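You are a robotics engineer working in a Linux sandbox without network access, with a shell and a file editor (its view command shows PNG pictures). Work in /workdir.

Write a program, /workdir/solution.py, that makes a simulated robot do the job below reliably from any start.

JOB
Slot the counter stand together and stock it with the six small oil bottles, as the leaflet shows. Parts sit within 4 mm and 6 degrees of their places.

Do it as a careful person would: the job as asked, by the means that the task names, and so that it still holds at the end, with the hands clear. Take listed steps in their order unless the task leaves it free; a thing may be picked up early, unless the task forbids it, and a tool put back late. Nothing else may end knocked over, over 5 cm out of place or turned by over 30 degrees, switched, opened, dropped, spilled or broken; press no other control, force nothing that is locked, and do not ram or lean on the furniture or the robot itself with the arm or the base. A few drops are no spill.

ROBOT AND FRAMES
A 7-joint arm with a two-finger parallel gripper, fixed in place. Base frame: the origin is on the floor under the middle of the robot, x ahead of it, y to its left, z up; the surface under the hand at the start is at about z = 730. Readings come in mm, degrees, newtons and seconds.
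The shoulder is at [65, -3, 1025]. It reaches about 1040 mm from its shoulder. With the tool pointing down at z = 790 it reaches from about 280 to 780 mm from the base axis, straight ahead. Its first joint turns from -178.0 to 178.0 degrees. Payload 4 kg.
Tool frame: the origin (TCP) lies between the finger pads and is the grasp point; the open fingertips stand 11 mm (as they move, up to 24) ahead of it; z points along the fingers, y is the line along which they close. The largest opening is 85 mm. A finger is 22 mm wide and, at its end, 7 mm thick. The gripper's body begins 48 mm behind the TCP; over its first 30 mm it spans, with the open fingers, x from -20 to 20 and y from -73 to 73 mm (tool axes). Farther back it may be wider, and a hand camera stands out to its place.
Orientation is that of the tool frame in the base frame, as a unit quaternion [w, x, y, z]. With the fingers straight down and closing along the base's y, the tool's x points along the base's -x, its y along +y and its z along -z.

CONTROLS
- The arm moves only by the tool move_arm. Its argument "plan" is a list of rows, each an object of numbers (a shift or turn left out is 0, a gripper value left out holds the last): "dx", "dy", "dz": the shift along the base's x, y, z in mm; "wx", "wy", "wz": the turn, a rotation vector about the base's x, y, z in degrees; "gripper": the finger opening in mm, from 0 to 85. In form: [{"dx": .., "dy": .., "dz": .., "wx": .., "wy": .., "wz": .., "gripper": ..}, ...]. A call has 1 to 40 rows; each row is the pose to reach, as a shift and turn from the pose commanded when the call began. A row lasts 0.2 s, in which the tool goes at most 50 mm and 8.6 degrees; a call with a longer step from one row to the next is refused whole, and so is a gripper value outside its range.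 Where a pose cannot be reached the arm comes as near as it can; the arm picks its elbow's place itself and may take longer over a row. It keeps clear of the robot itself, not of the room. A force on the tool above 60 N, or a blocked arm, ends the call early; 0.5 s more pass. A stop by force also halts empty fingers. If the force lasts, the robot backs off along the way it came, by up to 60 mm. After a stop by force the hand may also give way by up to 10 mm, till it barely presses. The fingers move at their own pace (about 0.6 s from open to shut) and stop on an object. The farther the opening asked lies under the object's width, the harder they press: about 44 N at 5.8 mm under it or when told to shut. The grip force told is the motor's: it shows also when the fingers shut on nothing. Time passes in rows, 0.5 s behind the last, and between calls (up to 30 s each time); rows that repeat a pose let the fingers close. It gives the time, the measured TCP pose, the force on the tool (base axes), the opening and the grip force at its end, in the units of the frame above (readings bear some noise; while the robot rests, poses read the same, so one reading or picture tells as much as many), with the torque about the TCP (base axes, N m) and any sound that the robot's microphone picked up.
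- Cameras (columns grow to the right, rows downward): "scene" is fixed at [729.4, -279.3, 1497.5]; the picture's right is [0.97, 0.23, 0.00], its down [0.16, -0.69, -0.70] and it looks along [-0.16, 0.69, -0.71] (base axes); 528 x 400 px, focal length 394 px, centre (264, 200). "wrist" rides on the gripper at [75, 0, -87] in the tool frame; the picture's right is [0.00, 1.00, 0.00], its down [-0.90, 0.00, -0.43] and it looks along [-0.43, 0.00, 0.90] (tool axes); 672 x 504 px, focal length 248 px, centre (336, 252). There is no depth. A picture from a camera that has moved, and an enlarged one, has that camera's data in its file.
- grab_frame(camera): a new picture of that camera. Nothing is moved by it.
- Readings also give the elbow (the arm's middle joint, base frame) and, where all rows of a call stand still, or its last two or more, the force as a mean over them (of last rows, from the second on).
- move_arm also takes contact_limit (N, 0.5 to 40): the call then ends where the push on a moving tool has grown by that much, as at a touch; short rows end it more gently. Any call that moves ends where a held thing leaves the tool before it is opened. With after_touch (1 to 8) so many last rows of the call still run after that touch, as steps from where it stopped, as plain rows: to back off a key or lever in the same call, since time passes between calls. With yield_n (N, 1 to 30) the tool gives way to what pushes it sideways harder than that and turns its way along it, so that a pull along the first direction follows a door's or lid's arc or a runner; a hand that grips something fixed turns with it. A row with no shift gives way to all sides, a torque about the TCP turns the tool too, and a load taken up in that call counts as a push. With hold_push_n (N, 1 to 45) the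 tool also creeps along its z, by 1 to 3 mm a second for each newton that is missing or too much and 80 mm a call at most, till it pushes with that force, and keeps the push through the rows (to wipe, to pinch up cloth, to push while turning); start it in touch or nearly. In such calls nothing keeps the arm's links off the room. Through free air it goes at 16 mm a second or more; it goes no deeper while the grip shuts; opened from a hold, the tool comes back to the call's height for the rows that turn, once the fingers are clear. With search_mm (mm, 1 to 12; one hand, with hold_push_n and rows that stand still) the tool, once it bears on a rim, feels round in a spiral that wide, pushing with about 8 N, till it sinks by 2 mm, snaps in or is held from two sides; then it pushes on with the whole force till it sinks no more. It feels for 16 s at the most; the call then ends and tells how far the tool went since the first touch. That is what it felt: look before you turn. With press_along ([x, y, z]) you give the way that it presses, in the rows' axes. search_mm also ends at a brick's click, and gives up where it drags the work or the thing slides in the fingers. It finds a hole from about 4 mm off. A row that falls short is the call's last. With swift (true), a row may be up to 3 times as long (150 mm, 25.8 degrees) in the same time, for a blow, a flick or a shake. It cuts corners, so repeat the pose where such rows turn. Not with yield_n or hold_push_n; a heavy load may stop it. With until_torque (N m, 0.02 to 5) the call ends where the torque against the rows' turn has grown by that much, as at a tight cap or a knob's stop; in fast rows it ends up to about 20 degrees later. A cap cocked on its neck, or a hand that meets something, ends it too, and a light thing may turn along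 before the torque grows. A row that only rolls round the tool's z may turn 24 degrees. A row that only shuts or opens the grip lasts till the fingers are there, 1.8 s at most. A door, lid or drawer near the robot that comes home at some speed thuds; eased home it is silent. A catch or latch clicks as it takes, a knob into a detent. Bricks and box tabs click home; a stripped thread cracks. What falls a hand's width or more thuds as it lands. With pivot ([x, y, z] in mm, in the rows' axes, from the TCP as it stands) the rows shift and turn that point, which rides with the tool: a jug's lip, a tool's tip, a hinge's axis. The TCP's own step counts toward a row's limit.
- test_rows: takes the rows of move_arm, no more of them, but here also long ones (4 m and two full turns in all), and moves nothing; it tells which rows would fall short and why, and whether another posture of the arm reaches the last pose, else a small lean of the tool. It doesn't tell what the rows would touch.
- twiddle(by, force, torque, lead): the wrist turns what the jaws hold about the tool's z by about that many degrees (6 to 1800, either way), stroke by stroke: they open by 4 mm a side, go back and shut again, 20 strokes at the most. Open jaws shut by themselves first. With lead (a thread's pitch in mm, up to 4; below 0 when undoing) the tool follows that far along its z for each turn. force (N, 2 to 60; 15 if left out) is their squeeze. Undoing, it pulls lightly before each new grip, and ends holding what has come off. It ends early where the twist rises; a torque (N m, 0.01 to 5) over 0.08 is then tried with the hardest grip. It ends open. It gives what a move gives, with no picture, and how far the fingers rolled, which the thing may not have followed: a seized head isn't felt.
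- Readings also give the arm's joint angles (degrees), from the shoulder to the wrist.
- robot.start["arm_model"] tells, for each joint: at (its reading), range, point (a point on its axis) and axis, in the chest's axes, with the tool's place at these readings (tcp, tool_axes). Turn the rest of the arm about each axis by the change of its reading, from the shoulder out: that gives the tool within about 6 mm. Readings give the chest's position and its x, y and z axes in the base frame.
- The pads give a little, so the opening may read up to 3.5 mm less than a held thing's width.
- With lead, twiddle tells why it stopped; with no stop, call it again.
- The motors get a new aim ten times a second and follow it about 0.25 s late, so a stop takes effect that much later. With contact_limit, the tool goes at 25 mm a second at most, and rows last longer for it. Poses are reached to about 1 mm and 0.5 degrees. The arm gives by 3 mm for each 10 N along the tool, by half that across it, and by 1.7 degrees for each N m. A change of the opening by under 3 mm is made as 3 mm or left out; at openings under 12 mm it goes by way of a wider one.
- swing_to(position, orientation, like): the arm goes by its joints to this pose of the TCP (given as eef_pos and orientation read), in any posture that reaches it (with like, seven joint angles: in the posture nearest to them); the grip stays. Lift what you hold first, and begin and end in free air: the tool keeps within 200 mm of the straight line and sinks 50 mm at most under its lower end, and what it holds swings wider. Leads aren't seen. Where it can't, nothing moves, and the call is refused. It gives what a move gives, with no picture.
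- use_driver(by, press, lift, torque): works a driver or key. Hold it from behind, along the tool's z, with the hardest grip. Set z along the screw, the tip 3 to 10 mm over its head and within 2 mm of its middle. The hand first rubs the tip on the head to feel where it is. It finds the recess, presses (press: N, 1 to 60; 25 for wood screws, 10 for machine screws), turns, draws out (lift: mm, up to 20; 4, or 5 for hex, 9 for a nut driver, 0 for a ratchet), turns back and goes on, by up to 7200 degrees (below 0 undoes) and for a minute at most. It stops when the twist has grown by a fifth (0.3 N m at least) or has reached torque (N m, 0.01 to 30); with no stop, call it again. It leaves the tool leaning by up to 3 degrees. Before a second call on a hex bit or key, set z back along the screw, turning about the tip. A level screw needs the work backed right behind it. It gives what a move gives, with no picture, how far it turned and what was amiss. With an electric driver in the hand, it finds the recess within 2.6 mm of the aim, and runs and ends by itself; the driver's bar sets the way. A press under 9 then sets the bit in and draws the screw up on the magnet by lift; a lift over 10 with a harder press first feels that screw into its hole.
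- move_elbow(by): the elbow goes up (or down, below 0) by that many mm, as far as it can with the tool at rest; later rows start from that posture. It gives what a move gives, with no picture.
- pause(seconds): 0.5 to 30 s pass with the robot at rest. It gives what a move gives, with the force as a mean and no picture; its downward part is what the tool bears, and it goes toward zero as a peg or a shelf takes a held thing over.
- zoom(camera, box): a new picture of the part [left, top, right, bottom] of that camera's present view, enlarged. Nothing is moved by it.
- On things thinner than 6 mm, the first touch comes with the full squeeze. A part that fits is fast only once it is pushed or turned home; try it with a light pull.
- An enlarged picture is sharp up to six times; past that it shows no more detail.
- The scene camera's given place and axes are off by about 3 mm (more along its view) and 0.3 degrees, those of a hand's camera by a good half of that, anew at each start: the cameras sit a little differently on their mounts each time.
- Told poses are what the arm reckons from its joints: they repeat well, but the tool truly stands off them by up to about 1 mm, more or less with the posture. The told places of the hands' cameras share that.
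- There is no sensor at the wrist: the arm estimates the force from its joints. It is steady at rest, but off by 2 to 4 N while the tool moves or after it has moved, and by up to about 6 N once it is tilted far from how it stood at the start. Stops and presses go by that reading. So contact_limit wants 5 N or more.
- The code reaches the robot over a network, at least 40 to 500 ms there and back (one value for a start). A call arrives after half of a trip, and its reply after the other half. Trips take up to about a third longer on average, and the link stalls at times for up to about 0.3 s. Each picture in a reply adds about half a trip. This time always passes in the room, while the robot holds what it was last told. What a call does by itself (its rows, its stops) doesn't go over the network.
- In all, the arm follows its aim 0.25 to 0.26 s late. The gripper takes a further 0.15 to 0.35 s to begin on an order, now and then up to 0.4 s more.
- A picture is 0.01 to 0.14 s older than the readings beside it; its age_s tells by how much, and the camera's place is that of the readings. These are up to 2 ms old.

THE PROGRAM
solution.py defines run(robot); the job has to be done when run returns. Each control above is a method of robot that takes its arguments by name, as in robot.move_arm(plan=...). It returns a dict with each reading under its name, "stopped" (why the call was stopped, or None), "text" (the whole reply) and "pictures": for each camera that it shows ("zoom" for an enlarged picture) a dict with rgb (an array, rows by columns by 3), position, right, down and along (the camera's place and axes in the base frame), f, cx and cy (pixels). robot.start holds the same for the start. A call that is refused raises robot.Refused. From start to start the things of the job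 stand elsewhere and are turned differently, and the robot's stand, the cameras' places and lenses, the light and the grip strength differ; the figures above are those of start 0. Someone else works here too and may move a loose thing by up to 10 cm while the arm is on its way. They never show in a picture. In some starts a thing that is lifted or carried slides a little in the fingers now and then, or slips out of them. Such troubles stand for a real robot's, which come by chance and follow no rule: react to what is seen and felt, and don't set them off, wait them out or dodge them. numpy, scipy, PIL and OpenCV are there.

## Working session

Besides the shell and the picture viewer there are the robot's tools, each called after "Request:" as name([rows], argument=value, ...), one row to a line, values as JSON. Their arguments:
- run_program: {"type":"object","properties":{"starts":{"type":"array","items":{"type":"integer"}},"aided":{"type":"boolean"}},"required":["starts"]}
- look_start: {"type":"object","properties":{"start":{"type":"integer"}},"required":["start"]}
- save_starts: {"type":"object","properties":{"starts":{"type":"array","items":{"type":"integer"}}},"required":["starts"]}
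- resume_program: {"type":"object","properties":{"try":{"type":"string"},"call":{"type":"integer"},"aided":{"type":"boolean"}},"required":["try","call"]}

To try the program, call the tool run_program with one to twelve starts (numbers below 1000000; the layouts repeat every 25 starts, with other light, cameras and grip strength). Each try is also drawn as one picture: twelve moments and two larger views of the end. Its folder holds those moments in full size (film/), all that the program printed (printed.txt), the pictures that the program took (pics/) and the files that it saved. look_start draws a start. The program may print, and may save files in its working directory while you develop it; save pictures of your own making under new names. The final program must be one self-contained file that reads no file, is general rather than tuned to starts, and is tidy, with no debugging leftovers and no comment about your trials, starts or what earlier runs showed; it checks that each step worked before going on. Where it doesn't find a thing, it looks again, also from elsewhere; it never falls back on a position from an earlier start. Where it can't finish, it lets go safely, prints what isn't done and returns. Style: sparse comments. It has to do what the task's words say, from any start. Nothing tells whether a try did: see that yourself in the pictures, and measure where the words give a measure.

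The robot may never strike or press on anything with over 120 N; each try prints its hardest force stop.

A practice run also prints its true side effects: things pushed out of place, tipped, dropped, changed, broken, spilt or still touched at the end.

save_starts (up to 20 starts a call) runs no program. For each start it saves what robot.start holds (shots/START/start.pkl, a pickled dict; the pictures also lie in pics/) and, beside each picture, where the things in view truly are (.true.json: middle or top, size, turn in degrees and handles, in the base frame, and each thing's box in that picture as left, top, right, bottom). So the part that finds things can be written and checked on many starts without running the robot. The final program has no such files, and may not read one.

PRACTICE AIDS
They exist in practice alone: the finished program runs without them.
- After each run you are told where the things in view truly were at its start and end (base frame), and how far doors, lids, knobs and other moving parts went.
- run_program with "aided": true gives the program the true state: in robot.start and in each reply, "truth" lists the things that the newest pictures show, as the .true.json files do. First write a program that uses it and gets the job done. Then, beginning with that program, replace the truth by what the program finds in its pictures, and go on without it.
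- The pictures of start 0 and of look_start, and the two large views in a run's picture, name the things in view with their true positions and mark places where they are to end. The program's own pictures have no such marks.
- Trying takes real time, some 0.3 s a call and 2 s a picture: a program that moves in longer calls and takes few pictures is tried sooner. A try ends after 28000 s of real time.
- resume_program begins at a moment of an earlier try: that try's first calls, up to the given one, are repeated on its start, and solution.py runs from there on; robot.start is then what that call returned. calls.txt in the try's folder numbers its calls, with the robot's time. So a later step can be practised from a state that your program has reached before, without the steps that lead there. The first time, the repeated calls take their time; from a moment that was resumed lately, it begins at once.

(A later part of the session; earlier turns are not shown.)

```bash
cd /workdir && cat dev/g_job.py
```

```text
# ---------------------------------------------------------------- seating a part

class Descent:
    """Brings the held part down into its seat. The joints are snug, so a part stays where it is let go."""

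    def __init__(self, site, seat, place):
        self.site, self.arm, self.seat = site, site.arm, seat
        self.target = site.target(seat)
        self.turn = nearest_turn(seat.shape, site.base @ self.target, place)

    def tool(self, x=0., y=0., z=0., pitch=0.):
        return self.site.base @ self.target @ frame(x, y, z, 0, pitch) @ self.turn @ inv(self.site.load.pose)

    def place(self):
        """The part's pose in the stand."""
        return inv(self.site.base) @ self.site.carried().pose @ inv(self.turn)

    def offset(self):
        return (inv(self.target) @ self.place())[:3, 3]

    def sight(self):
        if not self.site.sight_held(True):
            raise Trouble(f'the {self.seat.shape.name} is not seen in the fingers')

    def ease(self, top, bottom, radius, aside, pitch):
        arm, seat = self.arm, self.seat
        limit, lag = (8, 3.5) if seat.shape is PANEL or seat.shape.rounds else (12, 5.5)
        poses = [self.tool(aside + x, y, z, pitch * np.clip((z - seat.ledge + 4) / 2.5, 0, 1))
                 for x, y, z in seat.way_down(top, bottom, radius)]
        for k in range(0, len(poses), 20):
            stopped = arm.follow(poses[k:k + 20], contact_limit=limit)
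            log('    eased', radius, self.offset(), 'lag', round(arm.pose[2, 3] - arm.aim[2, 3], 1), arm.force, bool(stopped))  #dbg
            if stopped or arm.pose[2, 3] > arm.aim[2, 3] + lag:
                return

    def lower(self, bottom, enough, aside=0., pitch=0.):
        """Down toward a height, again in other circles after a catch; tells whether it got low enough."""
        seat, arm = self.seat, self.arm
        for radius in (1.4, 2., 1.4, 2.6, 1.4, 3.2):
            top = min(self.offset()[2], seat.depth) + 3
            arm.feel(self.tool(aside, 0, top, pitch), 3)
            self.ease(top, bottom, radius, aside, pitch)
            if self.offset()[2] < enough:
                return True
            arm.follow([shifted(arm.pose, z=.5)])
            log('  CAUGHT', seat.shape.name, self.offset())  #dbg
            self.sight()
            if self.offset()[2] < enough:
                return True
        return False

    def push(self):
        shape = self.seat.shape
        self.arm.feel(self.tool(z=-12), 1.5, 6 if shape.rounds else 10 if shape is PANEL else 15)
        log('  pushed', self.site.deviation(self.seat, self.site.carried().pose), self.arm.force, self.arm.reply['torque'])  #dbg
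        if self.offset()[2] < -6:
            raise Trouble(f'the {shape.name} has missed its seat')

    def sweep(self):
        """Land the brace beside its place and slide it along till both loose panels drop into its notches."""
        ledge = self.seat.ledge
        self.target = shifted(self.target, -self.target[0, 3])
        if not self.lower(ledge + 2, ledge + 5, 7):
            return False
        for x, z, limit in ((7, ledge - 1.8, 10), (-5.3, ledge - 1.8, 14), (-2.8, ledge - 1.8, 14), (-2.8, 3, 10), (1, -4, 25)):
            stopped = self.arm.feel(self.tool(x, 0, z), .7, limit)
            log('    swept', self.offset(), self.arm.force, self.arm.reply['torque'], stopped)  #dbg
        return True

    def run(self, lodged, go):
        """Seat the part; gives the pose in the stand that it was brought to."""
        seat, arm, board = self.seat, self.arm, self.seat.shape in BOARDS
        if not lodged:
            self.site.travel(self.tool(y=-seat.dodge, z=seat.depth + 20))
            self.sight()
            self.site.sight_stand()
        ends = apply(inv(self.target) @ self.place(), [(-SPAN, 0, 0), (SPAN, 0, 0)])[:, 2]
        log('  ends', ends) if lodged else 0  #dbg
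        if board and ends.max() < seat.ledge - 2.5:
            self.push()
        else:
            if lodged and board:
                arm.feel(self.tool(self.offset()[0], 0, seat.ledge + 5), 1.5, 20)
            if seat.shape is BRACE:
                self.sweep()
            elif self.lower(0, seat.ledge - 3 if board else 4, pitch=board * lodged * (-1) ** go):
                self.push()
        if self.offset()[2] > seat.depth - 4:
            raise Trouble(f'the {seat.shape.name} does not go in')
        if seat.shape is SIGN and self.offset()[2] < 4:
            x, y, z = self.offset()
            arm.press_to(self.tool(-self.target[0, 3] * (1 + .3 * lodged), y, z), 15)
            log('  squared', self.place()[:3, 3] - seat.pose[:3, 3], arm.force)  #dbg
        return self.place()


# ---------------------------------------------------------------- the job

PATIENCE = 12


class Job(Site):
    """Picks, carries and seats the parts, and sets right what goes amiss."""

    def __init__(self, robot):
        super().__init__(robot)
        self.grip = self.origin = None
        self.tries, self.failed = collections.Counter(), collections.Counter()
        self.chance = np.random.default_rng(0)

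    def trespass(self, tool):
        """How far the wrist comes, low down, over ground beyond the kit, where unknown things may stand."""
        known = cv2.convexHull(np.vstack([self.ground, SHOULDER[:2]]).astype(np.float32))
        low = [p for p in apply(tool, [(0, 0, -100), (0, 0, -200), (0, 0, -300)]) if p[2] < OVERHEAD + 60]
        return max([0.] + [30 - cv2.pointPolygonTest(known, tuple(map(float, p[:2])), True) for p in low])

    def best_pose(self, poses, grip, rise, things):
        """Of some poses of a part, the one that suits a grip best, with its cost."""
        costs = [strain(pose, grip, rise) + self.trespass(pose @ grip.tool) / 40 for pose in poses]
        best = np.inf, None
        for k in np.argsort(costs)[:24]:
            if costs[k] >= best[0]:
                break
            free = room(poses[k], grip, things)
            if free > 1.2 and costs[k] + (12 - free) / 5 < best[0]:
                best = costs[k] + (12 - free) / 5, poses[k]
        return best

    def plan(self, thing, ways, places, rise, others):
        """The grip, the part's pose and the place that go best together, or None."""
        least, best = np.inf, None
        for grip in ways:
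            cost = grip.cost + 1.5 * self.failed[grip]
            if cost < least:
                taking, pose = self.best_pose([thing.pose @ turn for turn in turns(thing.shape)], grip, 25, others)
                if cost + taking < least:
                    setting, place = self.best_pose(places, grip, rise, others) if places else (0, pose)
                    if cost + taking + setting < least:
                        least, best = cost + taking + setting, (grip, pose, place)
        log('  plan', round(least, 1)) if best else 0  #dbg
        return best

    def free_places(self, thing, rolls):
        """Poses on clear ground among the kit at which a part may be set down, rolled about its x."""
        def cells(points):
            return np.round((points[:, :2] - self.base[:2, 3]) / 5 + 200).astype(np.int32).clip(0, 399)
        shape, rated = thing.shape, []
        clear = cv2.fillConvexPoly(np.zeros((400, 400), np.uint8), cells(self.ground), 1)
        for other in self.surroundings(thing):
            cv2.fillConvexPoly(clear, cv2.convexHull(cells(other.points())), 0)
        clear = 5 * ndimage.distance_transform_edt(clear).T
        for spot in self.chance.permutation(np.argwhere(clear > 20))[:2000]:
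            pose = frame(*(self.base[:2, 3] + 5 * (spot - 200)), 0, self.chance.uniform(0, 360))
            pose = pose @ twist((0, 0, 0, self.chance.choice(rolls), 0, 0)) @ frame(*-shape.middle)
            least = clear[tuple(cells(apply(pose, shape.wire)).T)].min()
            if least > 15:
                rated.append((norm(pose[:2, 3] - thing.pose[:2, 3]) / 20 - min(least, 40), pose))
        return [on_floor(shape, pose, TABLE) for _, pose in sorted(rated, key=lambda r: r[0])[:150]]

    def end_places(self, thing):
        """Poses of a board on end in a rack's wide slot, its top edge toward the robot."""
        places, shape = [], thing.shape
        for rack, bar, turn in itertools.product(self.racks, (-35, 35), turns(shape)):
            slot = rack.pose @ frame(bar, RACK_SLOTS[PANEL], RACKED - TABLE)
            slot = slot @ frame(yaw=0 if (inv(slot) @ frame(*SHOULDER))[0, 3] > 0 else 180)
            place = slot @ frame(-shape.middle[2], 0, BOARD_END, pitch=90) @ turn
            if all(gap(shape, place, other.shape, other.pose) > 12 for other in self.screens(thing)):
                places.append(place)
        return places

    def choose(self, thing, seat):
        """The next stage for a part, with its plan: its seat if it stands upright, else a step toward that."""
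        shape = thing.shape
        ways, firm = grips(shape), [grip for grip in grips(shape) if grip.firm]

        def stages():
            if self.lodged(seat, thing.pose):
                yield 'lodged', firm, None, 0
            elif thing.pose[2, 2] > .85:
                yield 'seat', firm, [self.base @ seat.pose @ turn for turn in turns(shape)], seat.depth + 14
            if self.racks and shape in BOARDS and abs(thing.pose[2, 1]) > .7:
                yield 'end', ways, self.end_places(thing), 25
            yield 'aside', ways, self.free_places(thing, (0,)), 25
            if shape is not SHELF:
                yield 'aside', ways, self.free_places(thing, (-90, 90)), 25

        for stage, options, places, rise in stages():
            best = (places or stage == 'lodged') and self.plan(thing, options, places, rise, self.surroundings(thing))
            if best:
                return stage, *best
        raise Trouble(f'there is no way to hold the {shape.name}')

    def draw_near(self):
        """Pull the foot toward the robot by its far edge, if the back of the stand would be out of reach."""
        arm = self.arm
        for _ in range(3):
            if workable(self.base, 3):
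                return
            options = []
            for (side, half), drift in itertools.product(((90, 95), (270, 95), (0, 125), (180, 125)), (0, -.2, .2)):
                rim = self.base @ frame(yaw=side) @ frame(half)
                for length in range(10, 200, 8):
                    pull = rim[:3, :3] @ (-length, drift * length, 0)
                    if workable(shifted(self.base, *pull), 8):
                        free = min((gap(FOOT, shifted(self.base, *(pull * t)), thing.shape, thing.pose, 10.)
                                    for thing in self.loose + self.racks for t in (.3, .6, 1)), default=10.)
                        options.append((length + 20 * abs(drift) + 5 * (10 - free) + 999 * (free < 2), rim, pull))
                        break
            if not options:
                raise Trouble('the stand is out of reach')
            cost, rim, pull = min(options, key=lambda option: option[0])
            log('pull', cost, pull)  #dbg
            tool = max((rim @ tool_at(24, 0, 21, 0, lean) for lean in (20, 28, 36, 44)), key=lambda T: min(slack(T), 15))
            arm.fingers(85)
            self.travel(shifted(tool, z=50))
            if self.sight_foot([self.picture()], 6) and not arm.feel(tool, 5):
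                arm.feel(shifted(tool, *(pull - 14 * rim[:3, 0])), 5, 25)
                arm.go(shifted(arm.aim, *(10 * rim[:3, 0])), 5)
                self.base = shifted(self.base, *pull)
            self.inspect()

    def holding(self):
        return -4.5 < self.arm.width - self.grip.width < 2.5

    def pick(self, thing, grip):
        shape, arm = thing.shape, self.arm

        def tool(back=0.):
            return thing.pose @ frame(*(grip.away * back)) @ grip.tool

        log('pick', shape.name, grip.tool[:3, 3], 'lean', round(np.degrees(np.arccos(-tool()[2, 2]))), 'firm' * grip.firm, posture(tool()).round())  #dbg
        arm.fingers(grip.opening)
        self.travel(within_reach(tool(1)))
        if not self.sight(thing, [self.picture(thing.points())], 8):
            raise Trouble(f'the {shape.name} is not where it was')
        arm.go(tool(.88))
        self.grip = grip
        arm.feel(tool(), 4, 6)
        if norm((arm.pose - tool())[:3, 3]) < 3.5 and self.sight(thing, self.close_up(thing), 3):
            if norm(untwist(inv(tool()) @ arm.pose)) > 1.5:
                arm.feel(tool(), 2)
            arm.fingers(0)
            log('  width', arm.width, arm.force, arm.reply['grasp_force'])  #dbg
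            if self.holding():
                self.note_rack(thing)
                self.loose.remove(thing)
                self.load = Thing(shape, inv(arm.pose) @ thing.pose)
                return
        self.failed[grip] += 1
        self.release()
        raise Trouble(f'the {shape.name} was not gripped')

    def lift(self):
        """Draw the part up along the fingers' pads."""
        arm = self.arm
        up = (0, 0, 1) - arm.aim[2, 1] * arm.aim[:3, 1]
        if arm.feel(shifted(arm.aim, *(24 * up / norm(up))), 5, 15):
            raise Trouble(f'the {self.load.shape.name} is caught')

    def release(self):
        arm, grip = self.arm, self.grip
        arm.fingers(grip.opening)
        self.load = None
        away = (arm.aim @ inv(grip.tool))[:3, :3] @ grip.away
        arm.go(shifted(arm.aim, *(away * (36 / norm(away) if grip.firm else 1.2))), 9)

    def set_down(self, place):
        """Lower the held part onto a place, feeling for a slot there; tells whether it came all the way down."""
        arm = self.arm
        self.travel(shifted(place, z=36) @ inv(self.load.pose))
        self.sight_held(self.grip.firm)
        for aside in (0, 1, -1, 2, -2, 3.5, -3.5):
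            tool = place @ frame(y=aside) @ inv(self.load.pose)
            arm.feel(shifted(tool, z=16), 3)
            arm.feel(shifted(tool, z=-10), 1.5, 6)
            log('  set down', aside, arm.pose[:3, 3] - tool[:3, 3], arm.force)  #dbg
            if arm.pose[2, 3] < tool[2, 3] + 6:
                return True
            arm.go(shifted(arm.aim, z=5))
        return False

    def lean_over(self):
        """Tip a board that stands on end away from the hand, so that it comes to rest on its slot's rim."""
        arm, board = self.arm, self.carried()
        normal = board.pose[:3, 1] * np.sign(board.pose[:3, 1] @ arm.pose[:3, 2])
        pivot = board.middle() - (0, 0, BOARD_END - 6)

        def tipped(angle):
            return twist(np.r_[pivot, angle * np.cross((0, 0, 1), normal)]) @ frame(*-pivot)

        arm.follow([shifted(tipped(angle), z=.6) @ arm.pose for angle in range(2, 17, 2)], contact_limit=8)
        return Thing(board.shape, tipped(21) @ board.pose)

    def put_back(self):
        """Set the held part down where it came from, or where it is if it was not lifted."""
        arm, place = self.arm, self.origin
        if place is None or arm.feel(shifted(arm.aim, z=30), 5, 15) or not self.set_down(place):
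            arm.feel(shifted(arm.aim, z=-60), 2.5, 6)
        thing = self.carried()
        self.release()
        return thing

    def review(self, seats, sides=(0,)):
        """Measure the stand, and count parts as loose that are not in the gaps of their seats; tells if none is."""
        empty, well = self.inspect(sides), True
        log('  lean', [round(float(self.lean(s)), 1) for s in PANELS if s in self.placed], built_truth(self))  #dbg
        for seat in seats:
            pose = self.base @ self.placed[seat]
            if seat in empty or not self.lodged(seat, pose):
                log('  AMISS', seat.shape.name, seat in empty, self.deviation(seat, pose))  #dbg
                del self.placed[seat]
                self.loose.append(Thing(seat.shape, pose))
                well = False
        return well

    def movable(self):
        """The parts in the stand that no later part holds down."""
        placed = [seat for seat in STEPS if seat in self.placed]
        return [seat for seat in placed if seat in STEPS[5:] or seat is placed[-1]]

    def pending(self):
        """The first seat that is empty, or whose part does not sit right and can still be seen to."""
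        return next((seat for seat in STEPS if seat not in self.placed
                     or seat in self.movable() and not self.seated(seat) and self.tries[seat] < 7), None)

    def askew(self, seat):
        """Whether the panels should be set upright before a part goes into this seat."""
        if seat in (*PANELS, None) or STEPS[-1] in self.placed or self.tries[seat, 'plumb'] > 2:
            return False
        left, right = self.lean(LEFT), self.lean(RIGHT)
        if seat.shape is SIGN:
            return abs(left - right) > .45 or abs(left) > 1.5
        return not seat.shape.rounds and (abs(left - right) > 1 or abs(left) > 1.5)

    def plumb(self, panel, shifts):
        """Take a panel by the top of its tall post and draw that to these distances from upright."""
        arm, thing = self.arm, Thing(PANEL, self.base @ self.placed[panel])
        best = self.plan(thing, POST_GRIPS, None, 0, self.surroundings(panel))
        if not best:
            return
        grip = self.grip = best[0]
        tool = thing.pose @ grip.tool
        self.travel(shifted(tool, z=40))
        self.sight_stand()
        if not arm.feel(self.base @ self.placed[panel] @ grip.tool, 5, 6):
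            arm.fingers(0)
            for x in shifts if self.holding() else ():
                arm.press_to(self.base @ shifted(panel.pose, x) @ grip.tool, 15)
                log('  plumbed', x, (inv(self.base) @ arm.pose @ inv(grip.tool))[:3, 3] - panel.pose[:3, 3], arm.force)  #dbg
                self.placed[panel] = panel.pose
        self.release()

    def square_up(self):
        """Set both panels upright. A left one that leans in comes out only when the right one pushes it."""
        left = self.lean(LEFT)
        self.straighten()
        pushing = left > .7 and STEPS[2] in self.placed
        if pushing or abs(self.lean(RIGHT)) > .2:
            self.plumb(RIGHT, (-min(7 + 3.4 * left, 14), 0) if pushing else (0,))
            self.inspect()
        if abs(self.lean(LEFT)) > .2:
            self.plumb(LEFT, (0,))

    def advance(self, seat):
        """Take a part for this seat one stage on."""
        def distance(thing):
            whim = 60 * max(self.tries[seat] - 4, 0) * self.chance.random()
            return norm(thing.middle() - apply(self.base @ seat.pose, seat.shape.middle)) + whim

        if seat in self.placed:
            self.loose.append(Thing(seat.shape, self.base @ self.placed.pop(seat)))
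        thing = min((t for t in self.loose if t.shape is seat.shape), key=distance, default=None)
        if not thing:
            raise Trouble(f'the {seat.shape.name} was not found')
        stage, grip, thing.pose, place = self.choose(thing, seat)
        log('stage', stage, seat.shape.name, self.tries[seat])  #dbg
        self.straighten()
        self.origin = None
        self.pick(thing, grip)
        if stage != 'lodged':
            self.lift()
            self.origin = thing.pose
        if stage in ('seat', 'lodged'):
            self.placed[seat] = Descent(self, seat, place).run(stage == 'lodged', self.tries[seat])
            self.release()
            if not self.review([seat]):
                raise Trouble(f'the {seat.shape.name} is not in its place')
            return
        if not self.set_down(place):
            raise Trouble(f'the {seat.shape.name} could not be set down')
        thing = self.lean_over() if stage == 'end' else settled(self.carried())
        self.release()
        self.loose.append(thing)
        if stage == 'end':
            self.look_again(thing)

    def look_again(self, thing):
        self.straighten()
        self.travel(station(480, bearing(thing.pose), 1090))
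        self.loose.remove(thing)
        self.loose += filter(None, [self.examine(thing)])

    def let_go(self):
        """Empty the hand and take it out of the way; notes where a part that it held may be."""
        if self.load:
            thing = self.carried()
            try:
                self.arm.rest()
                if self.holding():
                    thing = self.put_back()
            finally:
                self.load = None
                self.loose.append(thing)
            tell(self)  #dbg
        self.straighten()

    def work(self):
        """Go through the steps till a last look finds all well; gives what went amiss last otherwise."""
        self.straighten()
        self.find_foot()
        self.take_stock()
        amiss, sure = None, True
        while max(self.tries.values(), default=0) < PATIENCE:
            seat = self.pending()
            try:
                if not sure:
                    self.tries[seat, 'look'] += 1
                    self.let_go()
                    self.take_stock()
                    sure = self.review(self.movable(), (-90, 0, 90))
                elif self.askew(seat):
                    self.tries[seat, 'plumb'] += 1
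                    self.square_up()
                    sure = self.review(self.movable())
                elif seat:
                    self.tries[seat] += 1
                    self.draw_near()
                    self.advance(seat)
                else:
                    sure = self.review(self.movable(), (-90, 0, 90))
                    if not self.pending():
                        return None
            except (Trouble, self.robot.Refused) as trouble:
                log('TROUBLE', trouble, self.load and (self.load.shape.name, self.carried().middle()))  #dbg
                amiss, sure = trouble, False
        return amiss or 'a part does not stay in its place'


def run(robot):
    robot = Spy(robot)  #dbg
    job = Job(robot)
    try:
        amiss = job.work()
        if amiss:
            print('Stopped:', amiss)
            job.let_go()
    except (Trouble, robot.Refused) as trouble:
        print('Stopped:', trouble)
    finally:  #dbg
        dump(job)  #dbg
    for name, count in collections.Counter(seat.shape.name for seat in STEPS if not job.seated(seat)).items():
        print(f'Not done: {count} x {name} not in place')
```

Request:
run_program(starts=[25,26,28,30,31,33], aided=true)

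```text
start 25: the program ran to its end; ended at 476 s after 212 calls; force stops 0; side effects: none; picture: runs/029_start25/film.png
truly, at the start (base frame, mm): stand foot middle [587.0, 397.0, 740.0], turned -54.0 degrees; side panel middle [444.0, 526.0, 845.0], turned -34.0 degrees; side panel middle [686.0, 240.0, 845.0], turned -55.0 degrees; cross brace middle [409.0, 549.0, 760.0], turned 56.0 degrees; yellow price rail middle [375.0, 573.0, 756.0], turned 56.0 degrees; green price rail middle [734.0, 171.0, 756.0], turned 35.0 degrees; sign board middle [710.0, 206.0, 769.0], turned 35.0 degrees; bottle shelf middle [330.0, 312.0, 736.0], turned -54.0 degrees; small palm oil bottle middle [219.0, 440.0, 788.0], turned 34.0 degrees; small palm oil bottle middle [343.0, 675.0, 788.0], turned 120.0 degrees; small palm oil bottle middle [278.0, 570.0, 788.0], turned 38.0 degrees; bottle shelf middle [520.0, 136.0, 736.0], turned -40.0 degrees; small coconut oil bottle middle [715.0, 55.0, 788.0], turned -65.0 degrees; small coconut oil bottle middle [880.0, 211.0, 788.0], turned 134.0 degrees; small coconut oil bottle middle [614.0, 17.0, 788.0], turned -113.0 degrees; board holder middle [409.0, 549.0, 742.0], turned -34.0 degrees
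truly, at the end (base frame, mm): stand foot middle [513.0, 351.0, 740.0], turned -53.0 degrees; side panel middle [456.0, 428.0, 842.0], turned -54.0 degrees; side panel middle [569.0, 275.0, 842.0], turned -53.0 degrees; cross brace middle [544.0, 375.0, 786.0], turned -53.0 degrees; yellow price rail middle [375.0, 573.0, 756.0], turned 56.0 degrees; green price rail middle [734.0, 171.0, 756.0], turned 35.0 degrees; sign board middle [710.0, 206.0, 769.0], turned 35.0 degrees; bottle shelf middle [330.0, 312.0, 736.0], turned -54.0 degrees; small palm oil bottle middle [219.0, 440.0, 788.0], turned 34.0 degrees; small palm oil bottle middle [343.0, 675.0, 788.0], turned 120.0 degrees; small palm oil bottle middle [278.0, 570.0, 788.0], turned 38.0 degrees; bottle shelf middle [520.0, 136.0, 736.0], turned -40.0 degrees; small coconut oil bottle middle [715.0, 55.0, 788.0], turned -65.0 degrees; small coconut oil bottle middle [880.0, 211.0, 788.0], turned 134.0 degrees; small coconut oil bottle middle [614.0, 17.0, 788.0], turned -113.0 degrees; board holder middle [409.0, 549.0, 742.0], turned -34.0 degrees
[] 3 done
views 47 time 475.9 cpu 98

start 26: the program ran to its end; ended at 345 s after 166 calls; force stops 0; side effects: none; picture: runs/029_start26/film.png
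truly, at the start (base frame, mm): stand foot middle [508.0, 387.0, 740.0], turned -37.0 degrees; side panel middle [395.0, 527.0, 845.0], turned -41.0 degrees; side panel middle [611.0, 246.0, 845.0], turned -45.0 degrees; cross brace middle [364.0, 554.0, 760.0], turned 49.0 degrees; yellow price rail middle [332.0, 582.0, 756.0], turned 49.0 degrees; green price rail middle [670.0, 187.0, 756.0], turned 45.0 degrees; sign board middle [641.0, 216.0, 769.0], turned 45.0 degrees; bottle shelf middle [219.0, 414.0, 736.0], turned -44.0 degrees; small palm oil bottle middle [249.0, 728.0, 788.0], turned -92.0 degrees; small palm oil bottle middle [204.0, 584.0, 788.0], turned -141.0 degrees; small palm oil bottle middle [429.0, 725.0, 788.0], turned 40.0 degrees; bottle shelf middle [432.0, 228.0, 736.0], turned -45.0 degrees; small coconut oil bottle middle [667.0, 77.0, 788.0], turned 178.0 degrees; small coconut oil bottle middle [752.0, 141.0, 788.0], turned -125.0 degrees; small coconut oil bottle middle [811.0, 351.0, 788.0], turned 85.0 degrees; board holder middle [641.0, 216.0, 742.0], turned -45.0 degrees
truly, at the end (base frame, mm): stand foot middle [507.0, 387.0, 740.0], turned -37.0 degrees; side panel middle [431.0, 444.0, 842.0], turned -37.0 degrees; side panel middle [583.0, 330.0, 841.0], turned -37.0 degrees; cross brace middle [531.0, 418.0, 786.0], turned -37.0 degrees; yellow price rail middle [332.0, 582.0, 756.0], turned 49.0 degrees; green price rail middle [670.0, 187.0, 756.0], turned 45.0 degrees; sign board middle [640.0, 217.0, 769.0], turned 45.0 degrees; bottle shelf middle [219.0, 414.0, 736.0], turned -44.0 degrees; small palm oil bottle middle [249.0, 728.0, 788.0], turned -92.0 degrees; small palm oil bottle middle [204.0, 584.0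, 788.0], turned -141.0 degrees; small palm oil bottle middle [429.0, 725.0, 788.0], turned 40.0 degrees; bottle shelf middle [432.0, 228.0, 736.0], turned -45.0 degrees; small coconut oil bottle middle [667.0, 77.0, 788.0], turned 178.0 degrees; small coconut oil bottle middle [752.0, 141.0, 788.0], turned -125.0 degrees; small coconut oil bottle middle [811.0, 351.0, 788.0], turned 85.0 degrees; board holder middle [640.0, 217.0, 742.0], turned -45.0 degrees
[] 3 done
views 37 time 344.1 cpu 34

start 28: the program ran to its end; ended at 432 s after 182 calls; force stops 0; side effects: none; picture: runs/029_start28/film.png
truly, at the start (base frame, mm): stand foot middle [515.0, 273.0, 740.0], turned 149.0 degrees; side panel middle [321.0, 386.0, 845.0], turned -40.0 degrees; side panel middle [640.0, 104.0, 845.0], turned -49.0 degrees; cross brace middle [288.0, 413.0, 760.0], turned 50.0 degrees; yellow price rail middle [256.0, 440.0, 756.0], turned 50.0 degrees; green price rail middle [695.0, 41.0, 756.0], turned 41.0 degrees; sign board middle [667.0, 73.0, 769.0], turned 41.0 degrees; bottle shelf middle [294.0, 204.0, 736.0], turned -50.0 degrees; small palm oil bottle middle [187.0, 476.0, 788.0], turned -163.0 degrees; small palm oil bottle middle [286.0, 616.0, 788.0], turned 9.0 degrees; small palm oil bottle middle [353.0, 587.0, 788.0], turned 115.0 degrees; bottle shelf middle [462.0, 39.0, 736.0], turned -49.0 degrees; small coconut oil bottle middle [753.0, 6.0, 788.0], turned -83.0 degrees; small coconut oil bottle middle [567.0, -84.0, 788.0], turned -9.0 degrees; small coconut oil bottle middle [856.0, 105.0, 788.0], turned 160.0 degrees; board holder middle [667.0, 73.0, 742.0], turned -49.0 degrees
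truly, at the end (base frame, mm): stand foot middle [514.0, 273.0, 740.0], turned 149.0 degrees; side panel middle [433.0, 322.0, 842.0], turned -31.0 degrees; side panel middle [595.0, 224.0, 842.0], turned -31.0 degrees; cross brace middle [534.0, 306.0, 786.0], turned -31.0 degrees; yellow price rail middle [256.0, 440.0, 756.0], turned 50.0 degrees; green price rail middle [695.0, 41.0, 756.0], turned 41.0 degrees; sign board middle [667.0, 73.0, 769.0], turned 41.0 degrees; bottle shelf middle [294.0, 204.0, 736.0], turned -50.0 degrees; small palm oil bottle middle [187.0, 476.0, 788.0], turned -163.0 degrees; small palm oil bottle middle [286.0, 616.0, 788.0], turned 9.0 degrees; small palm oil bottle middle [353.0, 587.0, 788.0], turned 115.0 degrees; bottle shelf middle [462.0, 39.0, 736.0], turned -49.0 degrees; small coconut oil bottle middle [753.0, 6.0, 788.0], turned -83.0 degrees; small coconut oil bottle middle [567.0, -84.0, 788.0], turned -9.0 degrees; small coconut oil bottle middle [856.0, 105.0, 788.0], turned 160.0 degrees; board holder middle [667.0, 73.0, 742.0], turned -49.0 degrees
[] 3 done
views 41 time 431.2 cpu 93

start 30: the program ran to its end; ended at 424 s after 192 calls; force stops 0; side effects: none; picture: runs/029_start30/film.png
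truly, at the start (base frame, mm): stand foot middle [615.0, 373.0, 740.0], turned -43.0 degrees; side panel middle [441.0, 448.0, 845.0], turned -49.0 degrees; side panel middle [697.0, 199.0, 845.0], turned -39.0 degrees; cross brace middle [413.0, 479.0, 760.0], turned 41.0 degrees; yellow price rail middle [386.0, 511.0, 756.0], turned 41.0 degrees; green price rail middle [762.0, 146.0, 756.0], turned 51.0 degrees; sign board middle [730.0, 173.0, 769.0], turned 51.0 degrees; bottle shelf middle [360.0, 300.0, 736.0], turned -49.0 degrees; small palm oil bottle middle [237.0, 576.0, 788.0], turned -49.0 degrees; small palm oil bottle middle [235.0, 401.0, 788.0], turned 129.0 degrees; small palm oil bottle middle [395.0, 614.0, 788.0], turned 178.0 degrees; bottle shelf middle [516.0, 127.0, 736.0], turned -52.0 degrees; small coconut oil bottle middle [751.0, -21.0, 788.0], turned 122.0 degrees; small coconut oil bottle middle [930.0, 207.0, 788.0], turned -120.0 degrees; small coconut oil bottle middle [798.0, 74.0, 788.0], turned -154.0 degrees; board holder middle [413.0, 479.0, 742.0], turned -49.0 degrees
truly, at the end (base frame, mm): stand foot middle [560.0, 314.0, 740.0], turned -43.0 degrees; side panel middle [490.0, 378.0, 842.0], turned -43.0 degrees; side panel middle [629.0, 249.0, 841.0], turned -43.0 degrees; cross brace middle [586.0, 342.0, 786.0], turned -43.0 degrees; yellow price rail middle [386.0, 511.0, 756.0], turned 41.0 degrees; green price rail middle [762.0, 146.0, 756.0], turned 51.0 degrees; sign board middle [730.0, 173.0, 769.0], turned 51.0 degrees; bottle shelf middle [360.0, 300.0, 736.0], turned -49.0 degrees; small palm oil bottle middle [237.0, 576.0, 788.0], turned -49.0 degrees; small palm oil bottle middle [235.0,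 401.0, 788.0], turned 129.0 degrees; small palm oil bottle middle [395.0, 614.0, 788.0], turned 178.0 degrees; bottle shelf middle [516.0, 127.0, 736.0], turned -52.0 degrees; small coconut oil bottle middle [751.0, -21.0, 788.0], turned 122.0 degrees; small coconut oil bottle middle [930.0, 207.0, 788.0], turned -120.0 degrees; small coconut oil bottle middle [798.0, 74.0, 788.0], turned -154.0 degrees; board holder middle [730.0, 173.0, 742.0], turned -39.0 degrees
[] 3 done
views 43 time 423.9 cpu 104

start 31: the program ran to its end; ended at 603 s after 300 calls; force stops 0; side effects: none; picture: runs/029_start31/film.png
truly, at the start (base frame, mm): stand foot middle [502.0, 337.0, 740.0], turned -50.0 degrees; side panel middle [352.0, 458.0, 845.0], turned -40.0 degrees; side panel middle [621.0, 145.0, 845.0], turned -44.0 degrees; cross brace middle [320.0, 486.0, 760.0], turned 50.0 degrees; yellow price rail middle [288.0, 513.0, 756.0], turned 50.0 degrees; green price rail middle [682.0, 86.0, 756.0], turned 46.0 degrees; sign board middle [652.0, 115.0, 769.0], turned 46.0 degrees; bottle shelf middle [283.0, 289.0, 736.0], turned -40.0 degrees; small palm oil bottle middle [179.0, 640.0, 788.0], turned 96.0 degrees; small palm oil bottle middle [142.0, 406.0, 788.0], turned -166.0 degrees; small palm oil bottle middle [169.0, 476.0, 788.0], turned -80.0 degrees; bottle shelf middle [459.0, 111.0, 736.0], turned -42.0 degrees; small coconut oil bottle middle [821.0, 229.0, 788.0], turned 119.0 degrees; small coconut oil bottle middle [741.0, 346.0, 788.0], turned 96.0 degrees; small coconut oil bottle middle [775.0, 59.0, 788.0], turned 158.0 degrees; board holder middle [320.0, 486.0, 742.0], turned -40.0 degrees
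truly, at the end (base frame, mm): stand foot middle [501.0, 338.0, 740.0], turned -50.0 degrees; side panel middle [439.0, 410.0, 842.0], turned -50.0 degrees; side panel middle [564.0, 264.0, 842.0], turned -49.0 degrees; cross brace middle [531.0, 363.0, 786.0], turned -50.0 degrees; yellow price rail middle [288.0, 513.0, 756.0], turned 50.0 degrees; green price rail middle [682.0, 86.0, 756.0], turned 46.0 degrees; sign board middle [651.0, 115.0, 769.0], turned 46.0 degrees; bottle shelf middle [283.0, 289.0, 736.0], turned -40.0 degrees; small palm oil bottle middle [179.0, 640.0, 788.0], turned 96.0 degrees; small palm oil bottle middle [142.0, 406.0, 788.0], turned -166.0 degrees; small palm oil bottle middle [169.0, 476.0, 788.0], turned -80.0 degrees; bottle shelf middle [459.0, 111.0, 736.0], turned -42.0 degrees; small coconut oil bottle middle [821.0, 229.0, 788.0], turned 119.0 degrees; small coconut oil bottle middle [741.0, 346.0, 788.0], turned 96.0 degrees; small coconut oil bottle middle [775.0, 59.0, 788.0], turned 158.0 degrees; board holder middle [320.0, 485.0, 742.0], turned -40.0 degrees
[] 3 done
views 57 time 602.7 cpu 101

start 33: the program ran to its end; ended at 713 s after 324 calls; force stops 0; side effects: none; picture: runs/029_start33/film.png
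truly, at the start (base frame, mm): stand foot middle [581.0, 236.0, 740.0], turned -42.0 degrees; side panel middle [368.0, 350.0, 845.0], turned -40.0 degrees; side panel middle [653.0, 72.0, 845.0], turned -48.0 degrees; cross brace middle [336.0, 377.0, 760.0], turned 50.0 degrees; yellow price rail middle [304.0, 404.0, 756.0], turned 50.0 degrees; green price rail middle [709.0, 10.0, 756.0], turned 42.0 degrees; sign board middle [681.0, 41.0, 769.0], turned 42.0 degrees; bottle shelf middle [331.0, 161.0, 736.0], turned -37.0 degrees; small palm oil bottle middle [156.0, 388.0, 788.0], turned 10.0 degrees; small palm oil bottle middle [487.0, 430.0, 788.0], turned 109.0 degrees; small palm oil bottle middle [207.0, 499.0, 788.0], turned 101.0 degrees; bottle shelf middle [520.0, -23.0, 736.0], turned -46.0 degrees; small coconut oil bottle middle [718.0, -82.0, 788.0], turned -137.0 degrees; small coconut oil bottle middle [859.0, 84.0, 788.0], turned -33.0 degrees; small coconut oil bottle middle [828.0, 182.0, 788.0], turned -121.0 degrees; board holder middle [681.0, 41.0, 742.0], turned -48.0 degrees
truly, at the end (base frame, mm): stand foot middle [573.0, 238.0, 740.0], turned -41.0 degrees; side panel middle [502.0, 300.0, 842.0], turned -41.0 degrees; side panel middle [645.0, 175.0, 841.0], turned -41.0 degrees; cross brace middle [599.0, 267.0, 786.0], turned -41.0 degrees; yellow price rail middle [304.0, 404.0, 756.0], turned 50.0 degrees; green price rail middle [709.0, 10.0, 756.0], turned 42.0 degrees; sign board middle [681.0, 41.0, 769.0], turned 42.0 degrees; bottle shelf middle [331.0, 161.0, 736.0], turned -37.0 degrees; small palm oil bottle middle [156.0, 388.0, 788.0], turned 10.0 degrees; small palm oil bottle middle [487.0, 430.0, 788.0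], turned 109.0 degrees; small palm oil bottle middle [207.0, 499.0, 788.0], turned 101.0 degrees; bottle shelf middle [520.0, -23.0, 736.0], turned -46.0 degrees; small coconut oil bottle middle [718.0, -82.0, 788.0], turned -137.0 degrees; small coconut oil bottle middle [859.0, 84.0, 788.0], turned -33.0 degrees; small coconut oil bottle middle [828.0, 182.0, 788.0], turned -121.0 degrees; board holder middle [681.0, 41.0, 742.0], turned -48.0 degrees
Stopped: a part does not stay in its place
[] 3 done
views 61 time 713.3 cpu 103
Not done: 2 x shelf not in place
Not done: 1 x green rail not in place
Not done: 1 x yellow rail not in place
Not done: 3 x green bottle not in place
Not done: 3 x yellow bottle not in place
Not done: 1 x sign board not in place
```

```bash
cd /workdir && cat dev/a_geom.py dev/b_shapes.py
```

```text
"""Slot the counter stand together and stock it, as its leaflet shows.

Parts are found by colour, placed by fitting their outlines to wrist pictures,
measured again in the fingers, and set in with a guarded descent.
Poses are 4x4 matrices in mm. A part's frame has its origin at the middle of
its underside, x along its length and y across the faces that are gripped.
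"""
import collections
import functools
import itertools

import cv2
import numpy as np
from scipy import ndimage
from scipy.optimize import least_squares
from scipy.spatial.transform import Rotation

inv = np.linalg.inv
norm = np.linalg.norm


def frame(x=0., y=0., z=0., yaw=0., pitch=0.):
    T = np.eye(4)
    T[:3, :3] = Rotation.from_euler('ZY', [yaw, pitch], degrees=True).as_matrix()
    T[:3, 3] = x, y, z
    return T


def twist(v):
    """Pose from a shift in mm and a rotation vector in degrees."""
    T = np.eye(4)
    T[:3, :3] = cv2.Rodrigues(np.radians(np.array(v[3:], float)))[0]
    T[:3, 3] = v[:3]
    return T


def untwist(T):
    return np.r_[T[:3, 3], Rotation.from_matrix(T[:3, :3]).as_rotvec(degrees=True)]


def apply(T, points):
    return np.asarray(points, float) @ T[:3, :3].T + T[:3, 3]


def shifted(T, x=0., y=0., z=0.):
    T = T.copy()
    T[:3, 3] += x, y, z
    return T


def yaw_of(T):
    return np.degrees(np.arctan2(T[1, 0], T[0, 0]))


def wrap(angle):
    return (angle + 180.) % 360. - 180.


FINGERS_DOWN = np.diag([1., -1., -1., 1.])


def tool_at(x, y, z, side, lean=0.):
    """Fingers down with the camera toward the bearing `side`; with lean they point that way too."""
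    return frame(x, y, z, side, -lean) @ FINGERS_DOWN


# ---------------------------------------------------------------- shapes

def edge(a, b, n1, n2, step=3.):
    """Samples along an edge: point, direction and the normals of the two faces."""
    a, b = np.array(a, float), np.array(b, float)
    length = norm(b - a)
    if length < 3.5:
        return []
    n = max(1, int((length - 2) / step))
    return [(a + (b - a) * (1 + (length - 2) * (i + .5) / n) / length, (b - a) / length, n1, n2)
            for i in range(n)]


def prism(profile, axis, low, high):
    """Edges of a counter-clockwise outline drawn out along the axis (1: y, 2: z)."""
    def lift(p, c):
        return np.insert(np.array(p, float), axis, c)
    pts = np.array(profile, float)
    runs = np.roll(pts, -1, 0) - pts
    normals = runs[:, ::-1] * (1, -1) / norm(runs, axis=1)[:, None]
    out = []
    for i, p in enumerate(pts):
        side = lift(normals[i], 0)
        for c, way in ((low, -1), (high, 1)):
            out += edge(lift(p, c), lift(p + runs[i], c), side, lift((0, 0), way))
        out += edge(lift(p, low), lift(p, high), lift(normals[i - 1], 0), side, (high - low) / 7)
    return out


def circle(x, radius, z, n, outward=1, up=1):
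    out = []
    for a in np.arange(n) * 2 * np.pi / n:
        r = np.array([np.cos(a), np.sin(a), 0.])
        out.append((r * radius + (x, 0, z), np.array([-r[1], r[0], 0.]), r * outward, np.array([0., 0., up])))
    return out


def rectangle(x0, x1, y0, y1):
    return [(x0, y0), (x1, y0), (x1, y1), (x0, y1)]


def corners(box):
    return np.array(list(itertools.product(*np.reshape(box, (3, 2)))), float)


def grid(xs, ys, zs):
    return list(itertools.product(xs, ys, zs))


def ring(radius, z, n):
    return [sample[0] for sample in circle(0, radius, z, n)]


def along_rim(profile, axis, level, depth):
    """Points that lie `depth` inside an outline (outside, if below 0), at a level on the axis."""
    outline, out = np.array(profile, np.float32), []
    for a, b in zip(outline, np.roll(outline, -1, 0)):
        n = round(norm(b - a) / 14)
        for t in (np.arange(n) + .5) / max(n, 1):
            p = a + (b - a) * t + (b - a)[::-1] * (-1, 1) / norm(b - a) * depth
            if cv2.pointPolygonTest(outline, tuple(map(float, p)), True) / depth > .9:
                out.append(np.insert(p, axis, level))
    return out


def wire(boxes, step=9.):
    """Points along the edges of boxes."""
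    out = []
    for box in boxes:
        for a, b in itertools.combinations(corners(box), 2):
            if np.count_nonzero(a != b) == 1:
                out.append(np.linspace(a, b, int(norm(b - a) / step) + 2))
    return np.vstack(out)


COLOURS = ('brown', 'red', 'blue', 'green', 'yellow', 'black', 'white')


class Shape:
    """Edges to fit, boxes (x0, x1, y0, y1, z0, z1) that fill the body, and points on and off its colour.

    `inside` and `outside` suit the part as it stands, seen from above; `on` and `off` suit any pose.
    """

    def __init__(self, name, colour, edges, boxes, inside=(), outside=(), on=(), off=()):
        self.name, self.colour = name, COLOURS.index(colour)
        self.points, self.tangents, self.n1, self.n2 = (np.array(c, float) for c in zip(*edges))
        self.colours = np.full(len(self.points), self.colour)
        self.boxes = np.array(boxes, float)
        self.wire, self.core = wire(self.boxes), wire(self.boxes + (1.5, -1.5) * 3)
        self.inside, self.outside, self.on, self.off = (np.array(p, float) for p in (inside, outside, on, off))
        self.low, self.high = self.boxes[:, 0::2].min(0), self.boxes[:, 1::2].max(0)
        self.middle = (self.low + self.high) / 2
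        size = self.high - self.low
        self.radii = np.sqrt(size @ size - size ** 2) / 2
        self.rounds = []

    @staticmethod
    def joined(members):
        """One shape from (shape, pose) pairs that lie square to each other."""
        edges, boxes = [], []
        for shape, T in members:
            edges += zip(apply(T, shape.points), *(v @ T[:3, :3].T for v in (shape.tangents, shape.n1, shape.n2)))
            for box in shape.boxes:
                c = apply(T, corners(box))
                boxes.append(np.c_[c.min(0), c.max(0)].ravel())
        whole = Shape('stand', 'brown', edges, boxes)
        whole.colours = np.concatenate([shape.colours for shape, _ in members])
        return whole


SPAN, BOARD_END = 95., 113.
FOOT_HEIGHT, TAB, CAP = 20., 12., 11.8
POCKETS = (-57., 0., 57.)


def make_foot():
    edges = prism(rectangle(-125, 125, -95, 95), 2, 0, FOOT_HEIGHT)
    edges = [e for e in edges if e[0][2] > 1]
    for x in (-SPAN, SPAN):
        slot = rectangle(x - 5.1, x + 5.1, -45.6, 45.6)[::-1]
        edges += [e for e in prism(slot, 2, 0, FOOT_HEIGHT) if e[0][2] > FOOT_HEIGHT - 1]
    return Shape('foot', 'brown', edges, [(-125, 125, -95, 95, 0, FOOT_HEIGHT)],
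                 grid((0, -60, 60, -118, 118), (0, -88, 88), (20,)),
                 grid((-135, 135), (-80, 0, 80), (20,)) + grid((-110, -40, 40, 110), (-105, 105), (20,)))


def make_panel():
    def fork(x, top):
        return [(x + 11, top - 1.5), (x + 9.5, top), (x + 5.1, top), (x + 3.6, top - 1.5), (x + 3.6, top - 14),
                (x - 3.6, top - 14), (x - 3.6, top - 1.5), (x - 5.1, top), (x - 9.5, top), (x - 11, top - 1.5)]
    outline = ([(-89, TAB), (-45, TAB), (-45, 1.5), (-43.5, 0), (43.5, 0), (45, 1.5), (45, TAB), (89, TAB)]
               + fork(78, 207) + [(67, 74), (44.1, 74), (42.6, 72.5), (42.6, 47), (35.4, 47), (35.4, 72.5),
                                  (33.9, 74), (11, 74)] + fork(0, 112) + [(-11, 32), (-67, 32)] + fork(-78, 70))
    blocks = [(-45, 45, 0, TAB), (-89, 89, TAB, 32), (-89, -67, 32, 70), (-11, 11, 32, 112),
              (11, 67, 32, 74), (67, 89, 32, 207)]
    return Shape('side panel', 'red', prism(outline, 1, -4.5, 4.5),
                 [(x0, x1, -4.5, 4.5, z0, z1) for x0, x1, z0, z1 in blocks],
                 grid((25,), (0,), (65,)) + grid((-82, -40, 0, 40, 82), (0,), (22,)) + grid((-78,), (0,), (52,))
                 + grid((0,), (0,), (60, 92)) + grid((55,), (0,), (65,)) + grid((78,), (0,), (70, 110, 150, 188)),
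                 grid((-100,), (0,), (20, 65)) + grid((102,), (0,), (150, 205)) + grid((-78,), (-14, 14), (72,))
                 + grid((0,), (-14, 14), (114,)) + grid((78,), (-16, 16), (209,)),
                 along_rim(outline, 1, 0, 4), along_rim(outline, 1, 0, -7))


def make_board(name, colour, height, notch):
    outline = [(-BOARD_END, 0)]
    for x in (-SPAN, SPAN):
        outline += [(x - 6.6, 0), (x - 5.1, 1.5), (x - 5.1, notch), (x + 5.1, notch), (x + 5.1, 1.5), (x + 6.6, 0)]
    outline += [(BOARD_END, 0), (BOARD_END, height - 3), (BOARD_END - 3, height),
                (3 - BOARD_END, height), (-BOARD_END, height - 3)]
    return Shape(name, colour, prism(outline, 1, -3, 3), [(-BOARD_END, BOARD_END, -3, 3, 0, height)],
                 grid((0, -36, 36, -72, 72, -108, 108), (0,), (height - 3, height - 12)),
                 grid((-122, 122), (0,), (height, height - 10)) + grid((-90, 0, 90), (-14, 14), (height + 4,)),
                 along_rim(outline, 1, 0, 3), along_rim(outline, 1, 0, -5))


def make_shelf():
    outline = rectangle(-105, 105, -27, 27)
    edges = prism(outline, 2, 6, 12)
    for x in POCKETS:
        edges += circle(x, 20.5, 12, 36, outward=-1)
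    return Shape('shelf', 'white', edges, [(-105, 105, -27, 27, 6, 12), (-90, 90, -27, 27, 0, 6)],
                 grid((28, -28, -99, 99), (0, -21, 21), (12,)),
                 grid((-113, 113), (-15, 15), (12,)) + grid((-90, -30, 30, 90), (-35, 35), (12,)),
                 along_rim(outline, 2, 9, 3), along_rim(outline, 2, 9, -7))


def make_bottle(name, colour):
    edges = circle(0, CAP, 115.7, 48) + circle(0, 19.2, 38, 48, up=0) + circle(0, 19.2, 74, 48, up=0)
    boxes = [(-a, a, -b, b, 0, 90) for a, b in ((18, 6), (13.4, 13.4), (6, 18))]
    boxes += [(-a, a, -b, b, 90, 115.5) for a, b in ((11, 4), (8.2, 8.2), (4, 11))]
    shape = Shape(name, colour, edges, boxes, [(0, 0, 114), (0, 0, 106), (0, 0, 56)] + ring(8, 116, 6),
                  ring(27, 116, 10), ring(8, 106, 6) + ring(8, 112, 6) + ring(14, 44, 6) + ring(14, 68, 6),
                  ring(20, 111, 8) + ring(6, 125, 4) + ring(28, 56, 8))
    shape.rounds = [(CAP, 102, 115), (19.2, 39, 73)]
    return shape


FOOT, PANEL, SHELF = make_foot(), make_panel(), make_shelf()
BRACE = make_board('cross brace', 'blue', 36, 18)
GREEN_RAIL = make_board('green rail', 'green', 28, 12)
YELLOW_RAIL = make_board('yellow rail', 'yellow', 28, 12)
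SIGN = make_board('sign board', 'black', 55, 12)
BOARDS = (BRACE, SIGN, GREEN_RAIL, YELLOW_RAIL)
GREEN_BOTTLE = make_bottle('green bottle', 'green')
YELLOW_BOTTLE = make_bottle('yellow bottle', 'yellow')
RACK = Shape('rack', 'white', prism(rectangle(-50, 50, -60, 60), 2, 0, 12),
             [(-50, 50, -60, 60, 0, 12), (-41, -29, -60, 60, 12, 24), (29, 41, -60, 60, 12, 24)])


def fingertip(width):
    """How far the fingertips stand ahead of the TCP."""
    return np.sqrt(57. ** 2 - (width / 2 - 6) ** 2) - 32.8


class Body:
    """The hand at one opening, as boxes in the tool frame: all of it, or what its camera can see."""
    colour = None

    def __init__(self, width, whole):
        tip, h = fingertip(width), width / 2
        finger = [(11, h, h + 7.5, tip - 38, tip), (11, h + 7, h + 14, tip - 40, tip - 6),
                  (20, max(h - 16, min(h, 6)), h + 15, -70, tip - 37), (14, h + 14, h + 24, tip - 58, tip - 39),
                  (14, h + 20, h + 32, tip - 62, tip - 45), (12, 20, h / 2 + 48, -70, tip - 55),
                  (12, 20, max(64, h + 31), -95, tip - 68)]
        boxes = [(-x, x, *sorted((side * y0, side * y1)), z0, z1) for x, y0, y1, z0, z1 in finger for side in (1, -1)]
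        boxes.append((-20, 20, -20, 20, -78, -48))
        if whole:
            boxes += [(-a, a, -b, b, -300, -78) for a, b in ((45, 20), (35, 35), (20, 45))]
            boxes += [(-68, -38, -19, 19, -112, -72), (56, 97, -19, 19, -122, -76), (40, 86, -47, 47, -205, -138)]
        else:
            boxes.append((-68, 38, -38, 38, -112, -74))
        self.boxes = np.array(boxes, float)
        self.wire = wire(self.boxes)


@functools.lru_cache(None)
def body(width, whole=True):
    return Body(width, whole)


class Thing:
    def __init__(self, shape, pose):
        self.shape, self.pose = shape, pose

    def points(self):
        return apply(self.pose, self.shape.wire)

    def middle(self):
        return apply(self.pose, self.shape.middle)

    def overlaps(self, other):
        return box_distance(apply(inv(other.pose) @ self.pose, self.shape.core), other.shape.boxes) < -.5


def box_distance(points, boxes):
    beyond = np.maximum(boxes[:, 0::2] - points[:, None], points[:, None] - boxes[:, 1::2])
    return (norm(np.maximum(beyond, 0), axis=2) + np.minimum(beyond.max(2), 0)).min()


def gap(a, a_pose, b, b_pose, enough=30.):
    """The least distance between two bodies, up to `enough`."""
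    least, T = enough, inv(b_pose) @ a_pose
    for one, other, pose in ((a, b, T), (b, a, inv(T))):
        p = apply(pose, one.wire)
        low, high = other.boxes[:, 0::2].min(0), other.boxes[:, 1::2].max(0)
        p = p[np.all((p > low - least) & (p < high + least), axis=1)]
        if len(p):
            least = min(least, box_distance(p, other.boxes))
    return least
```

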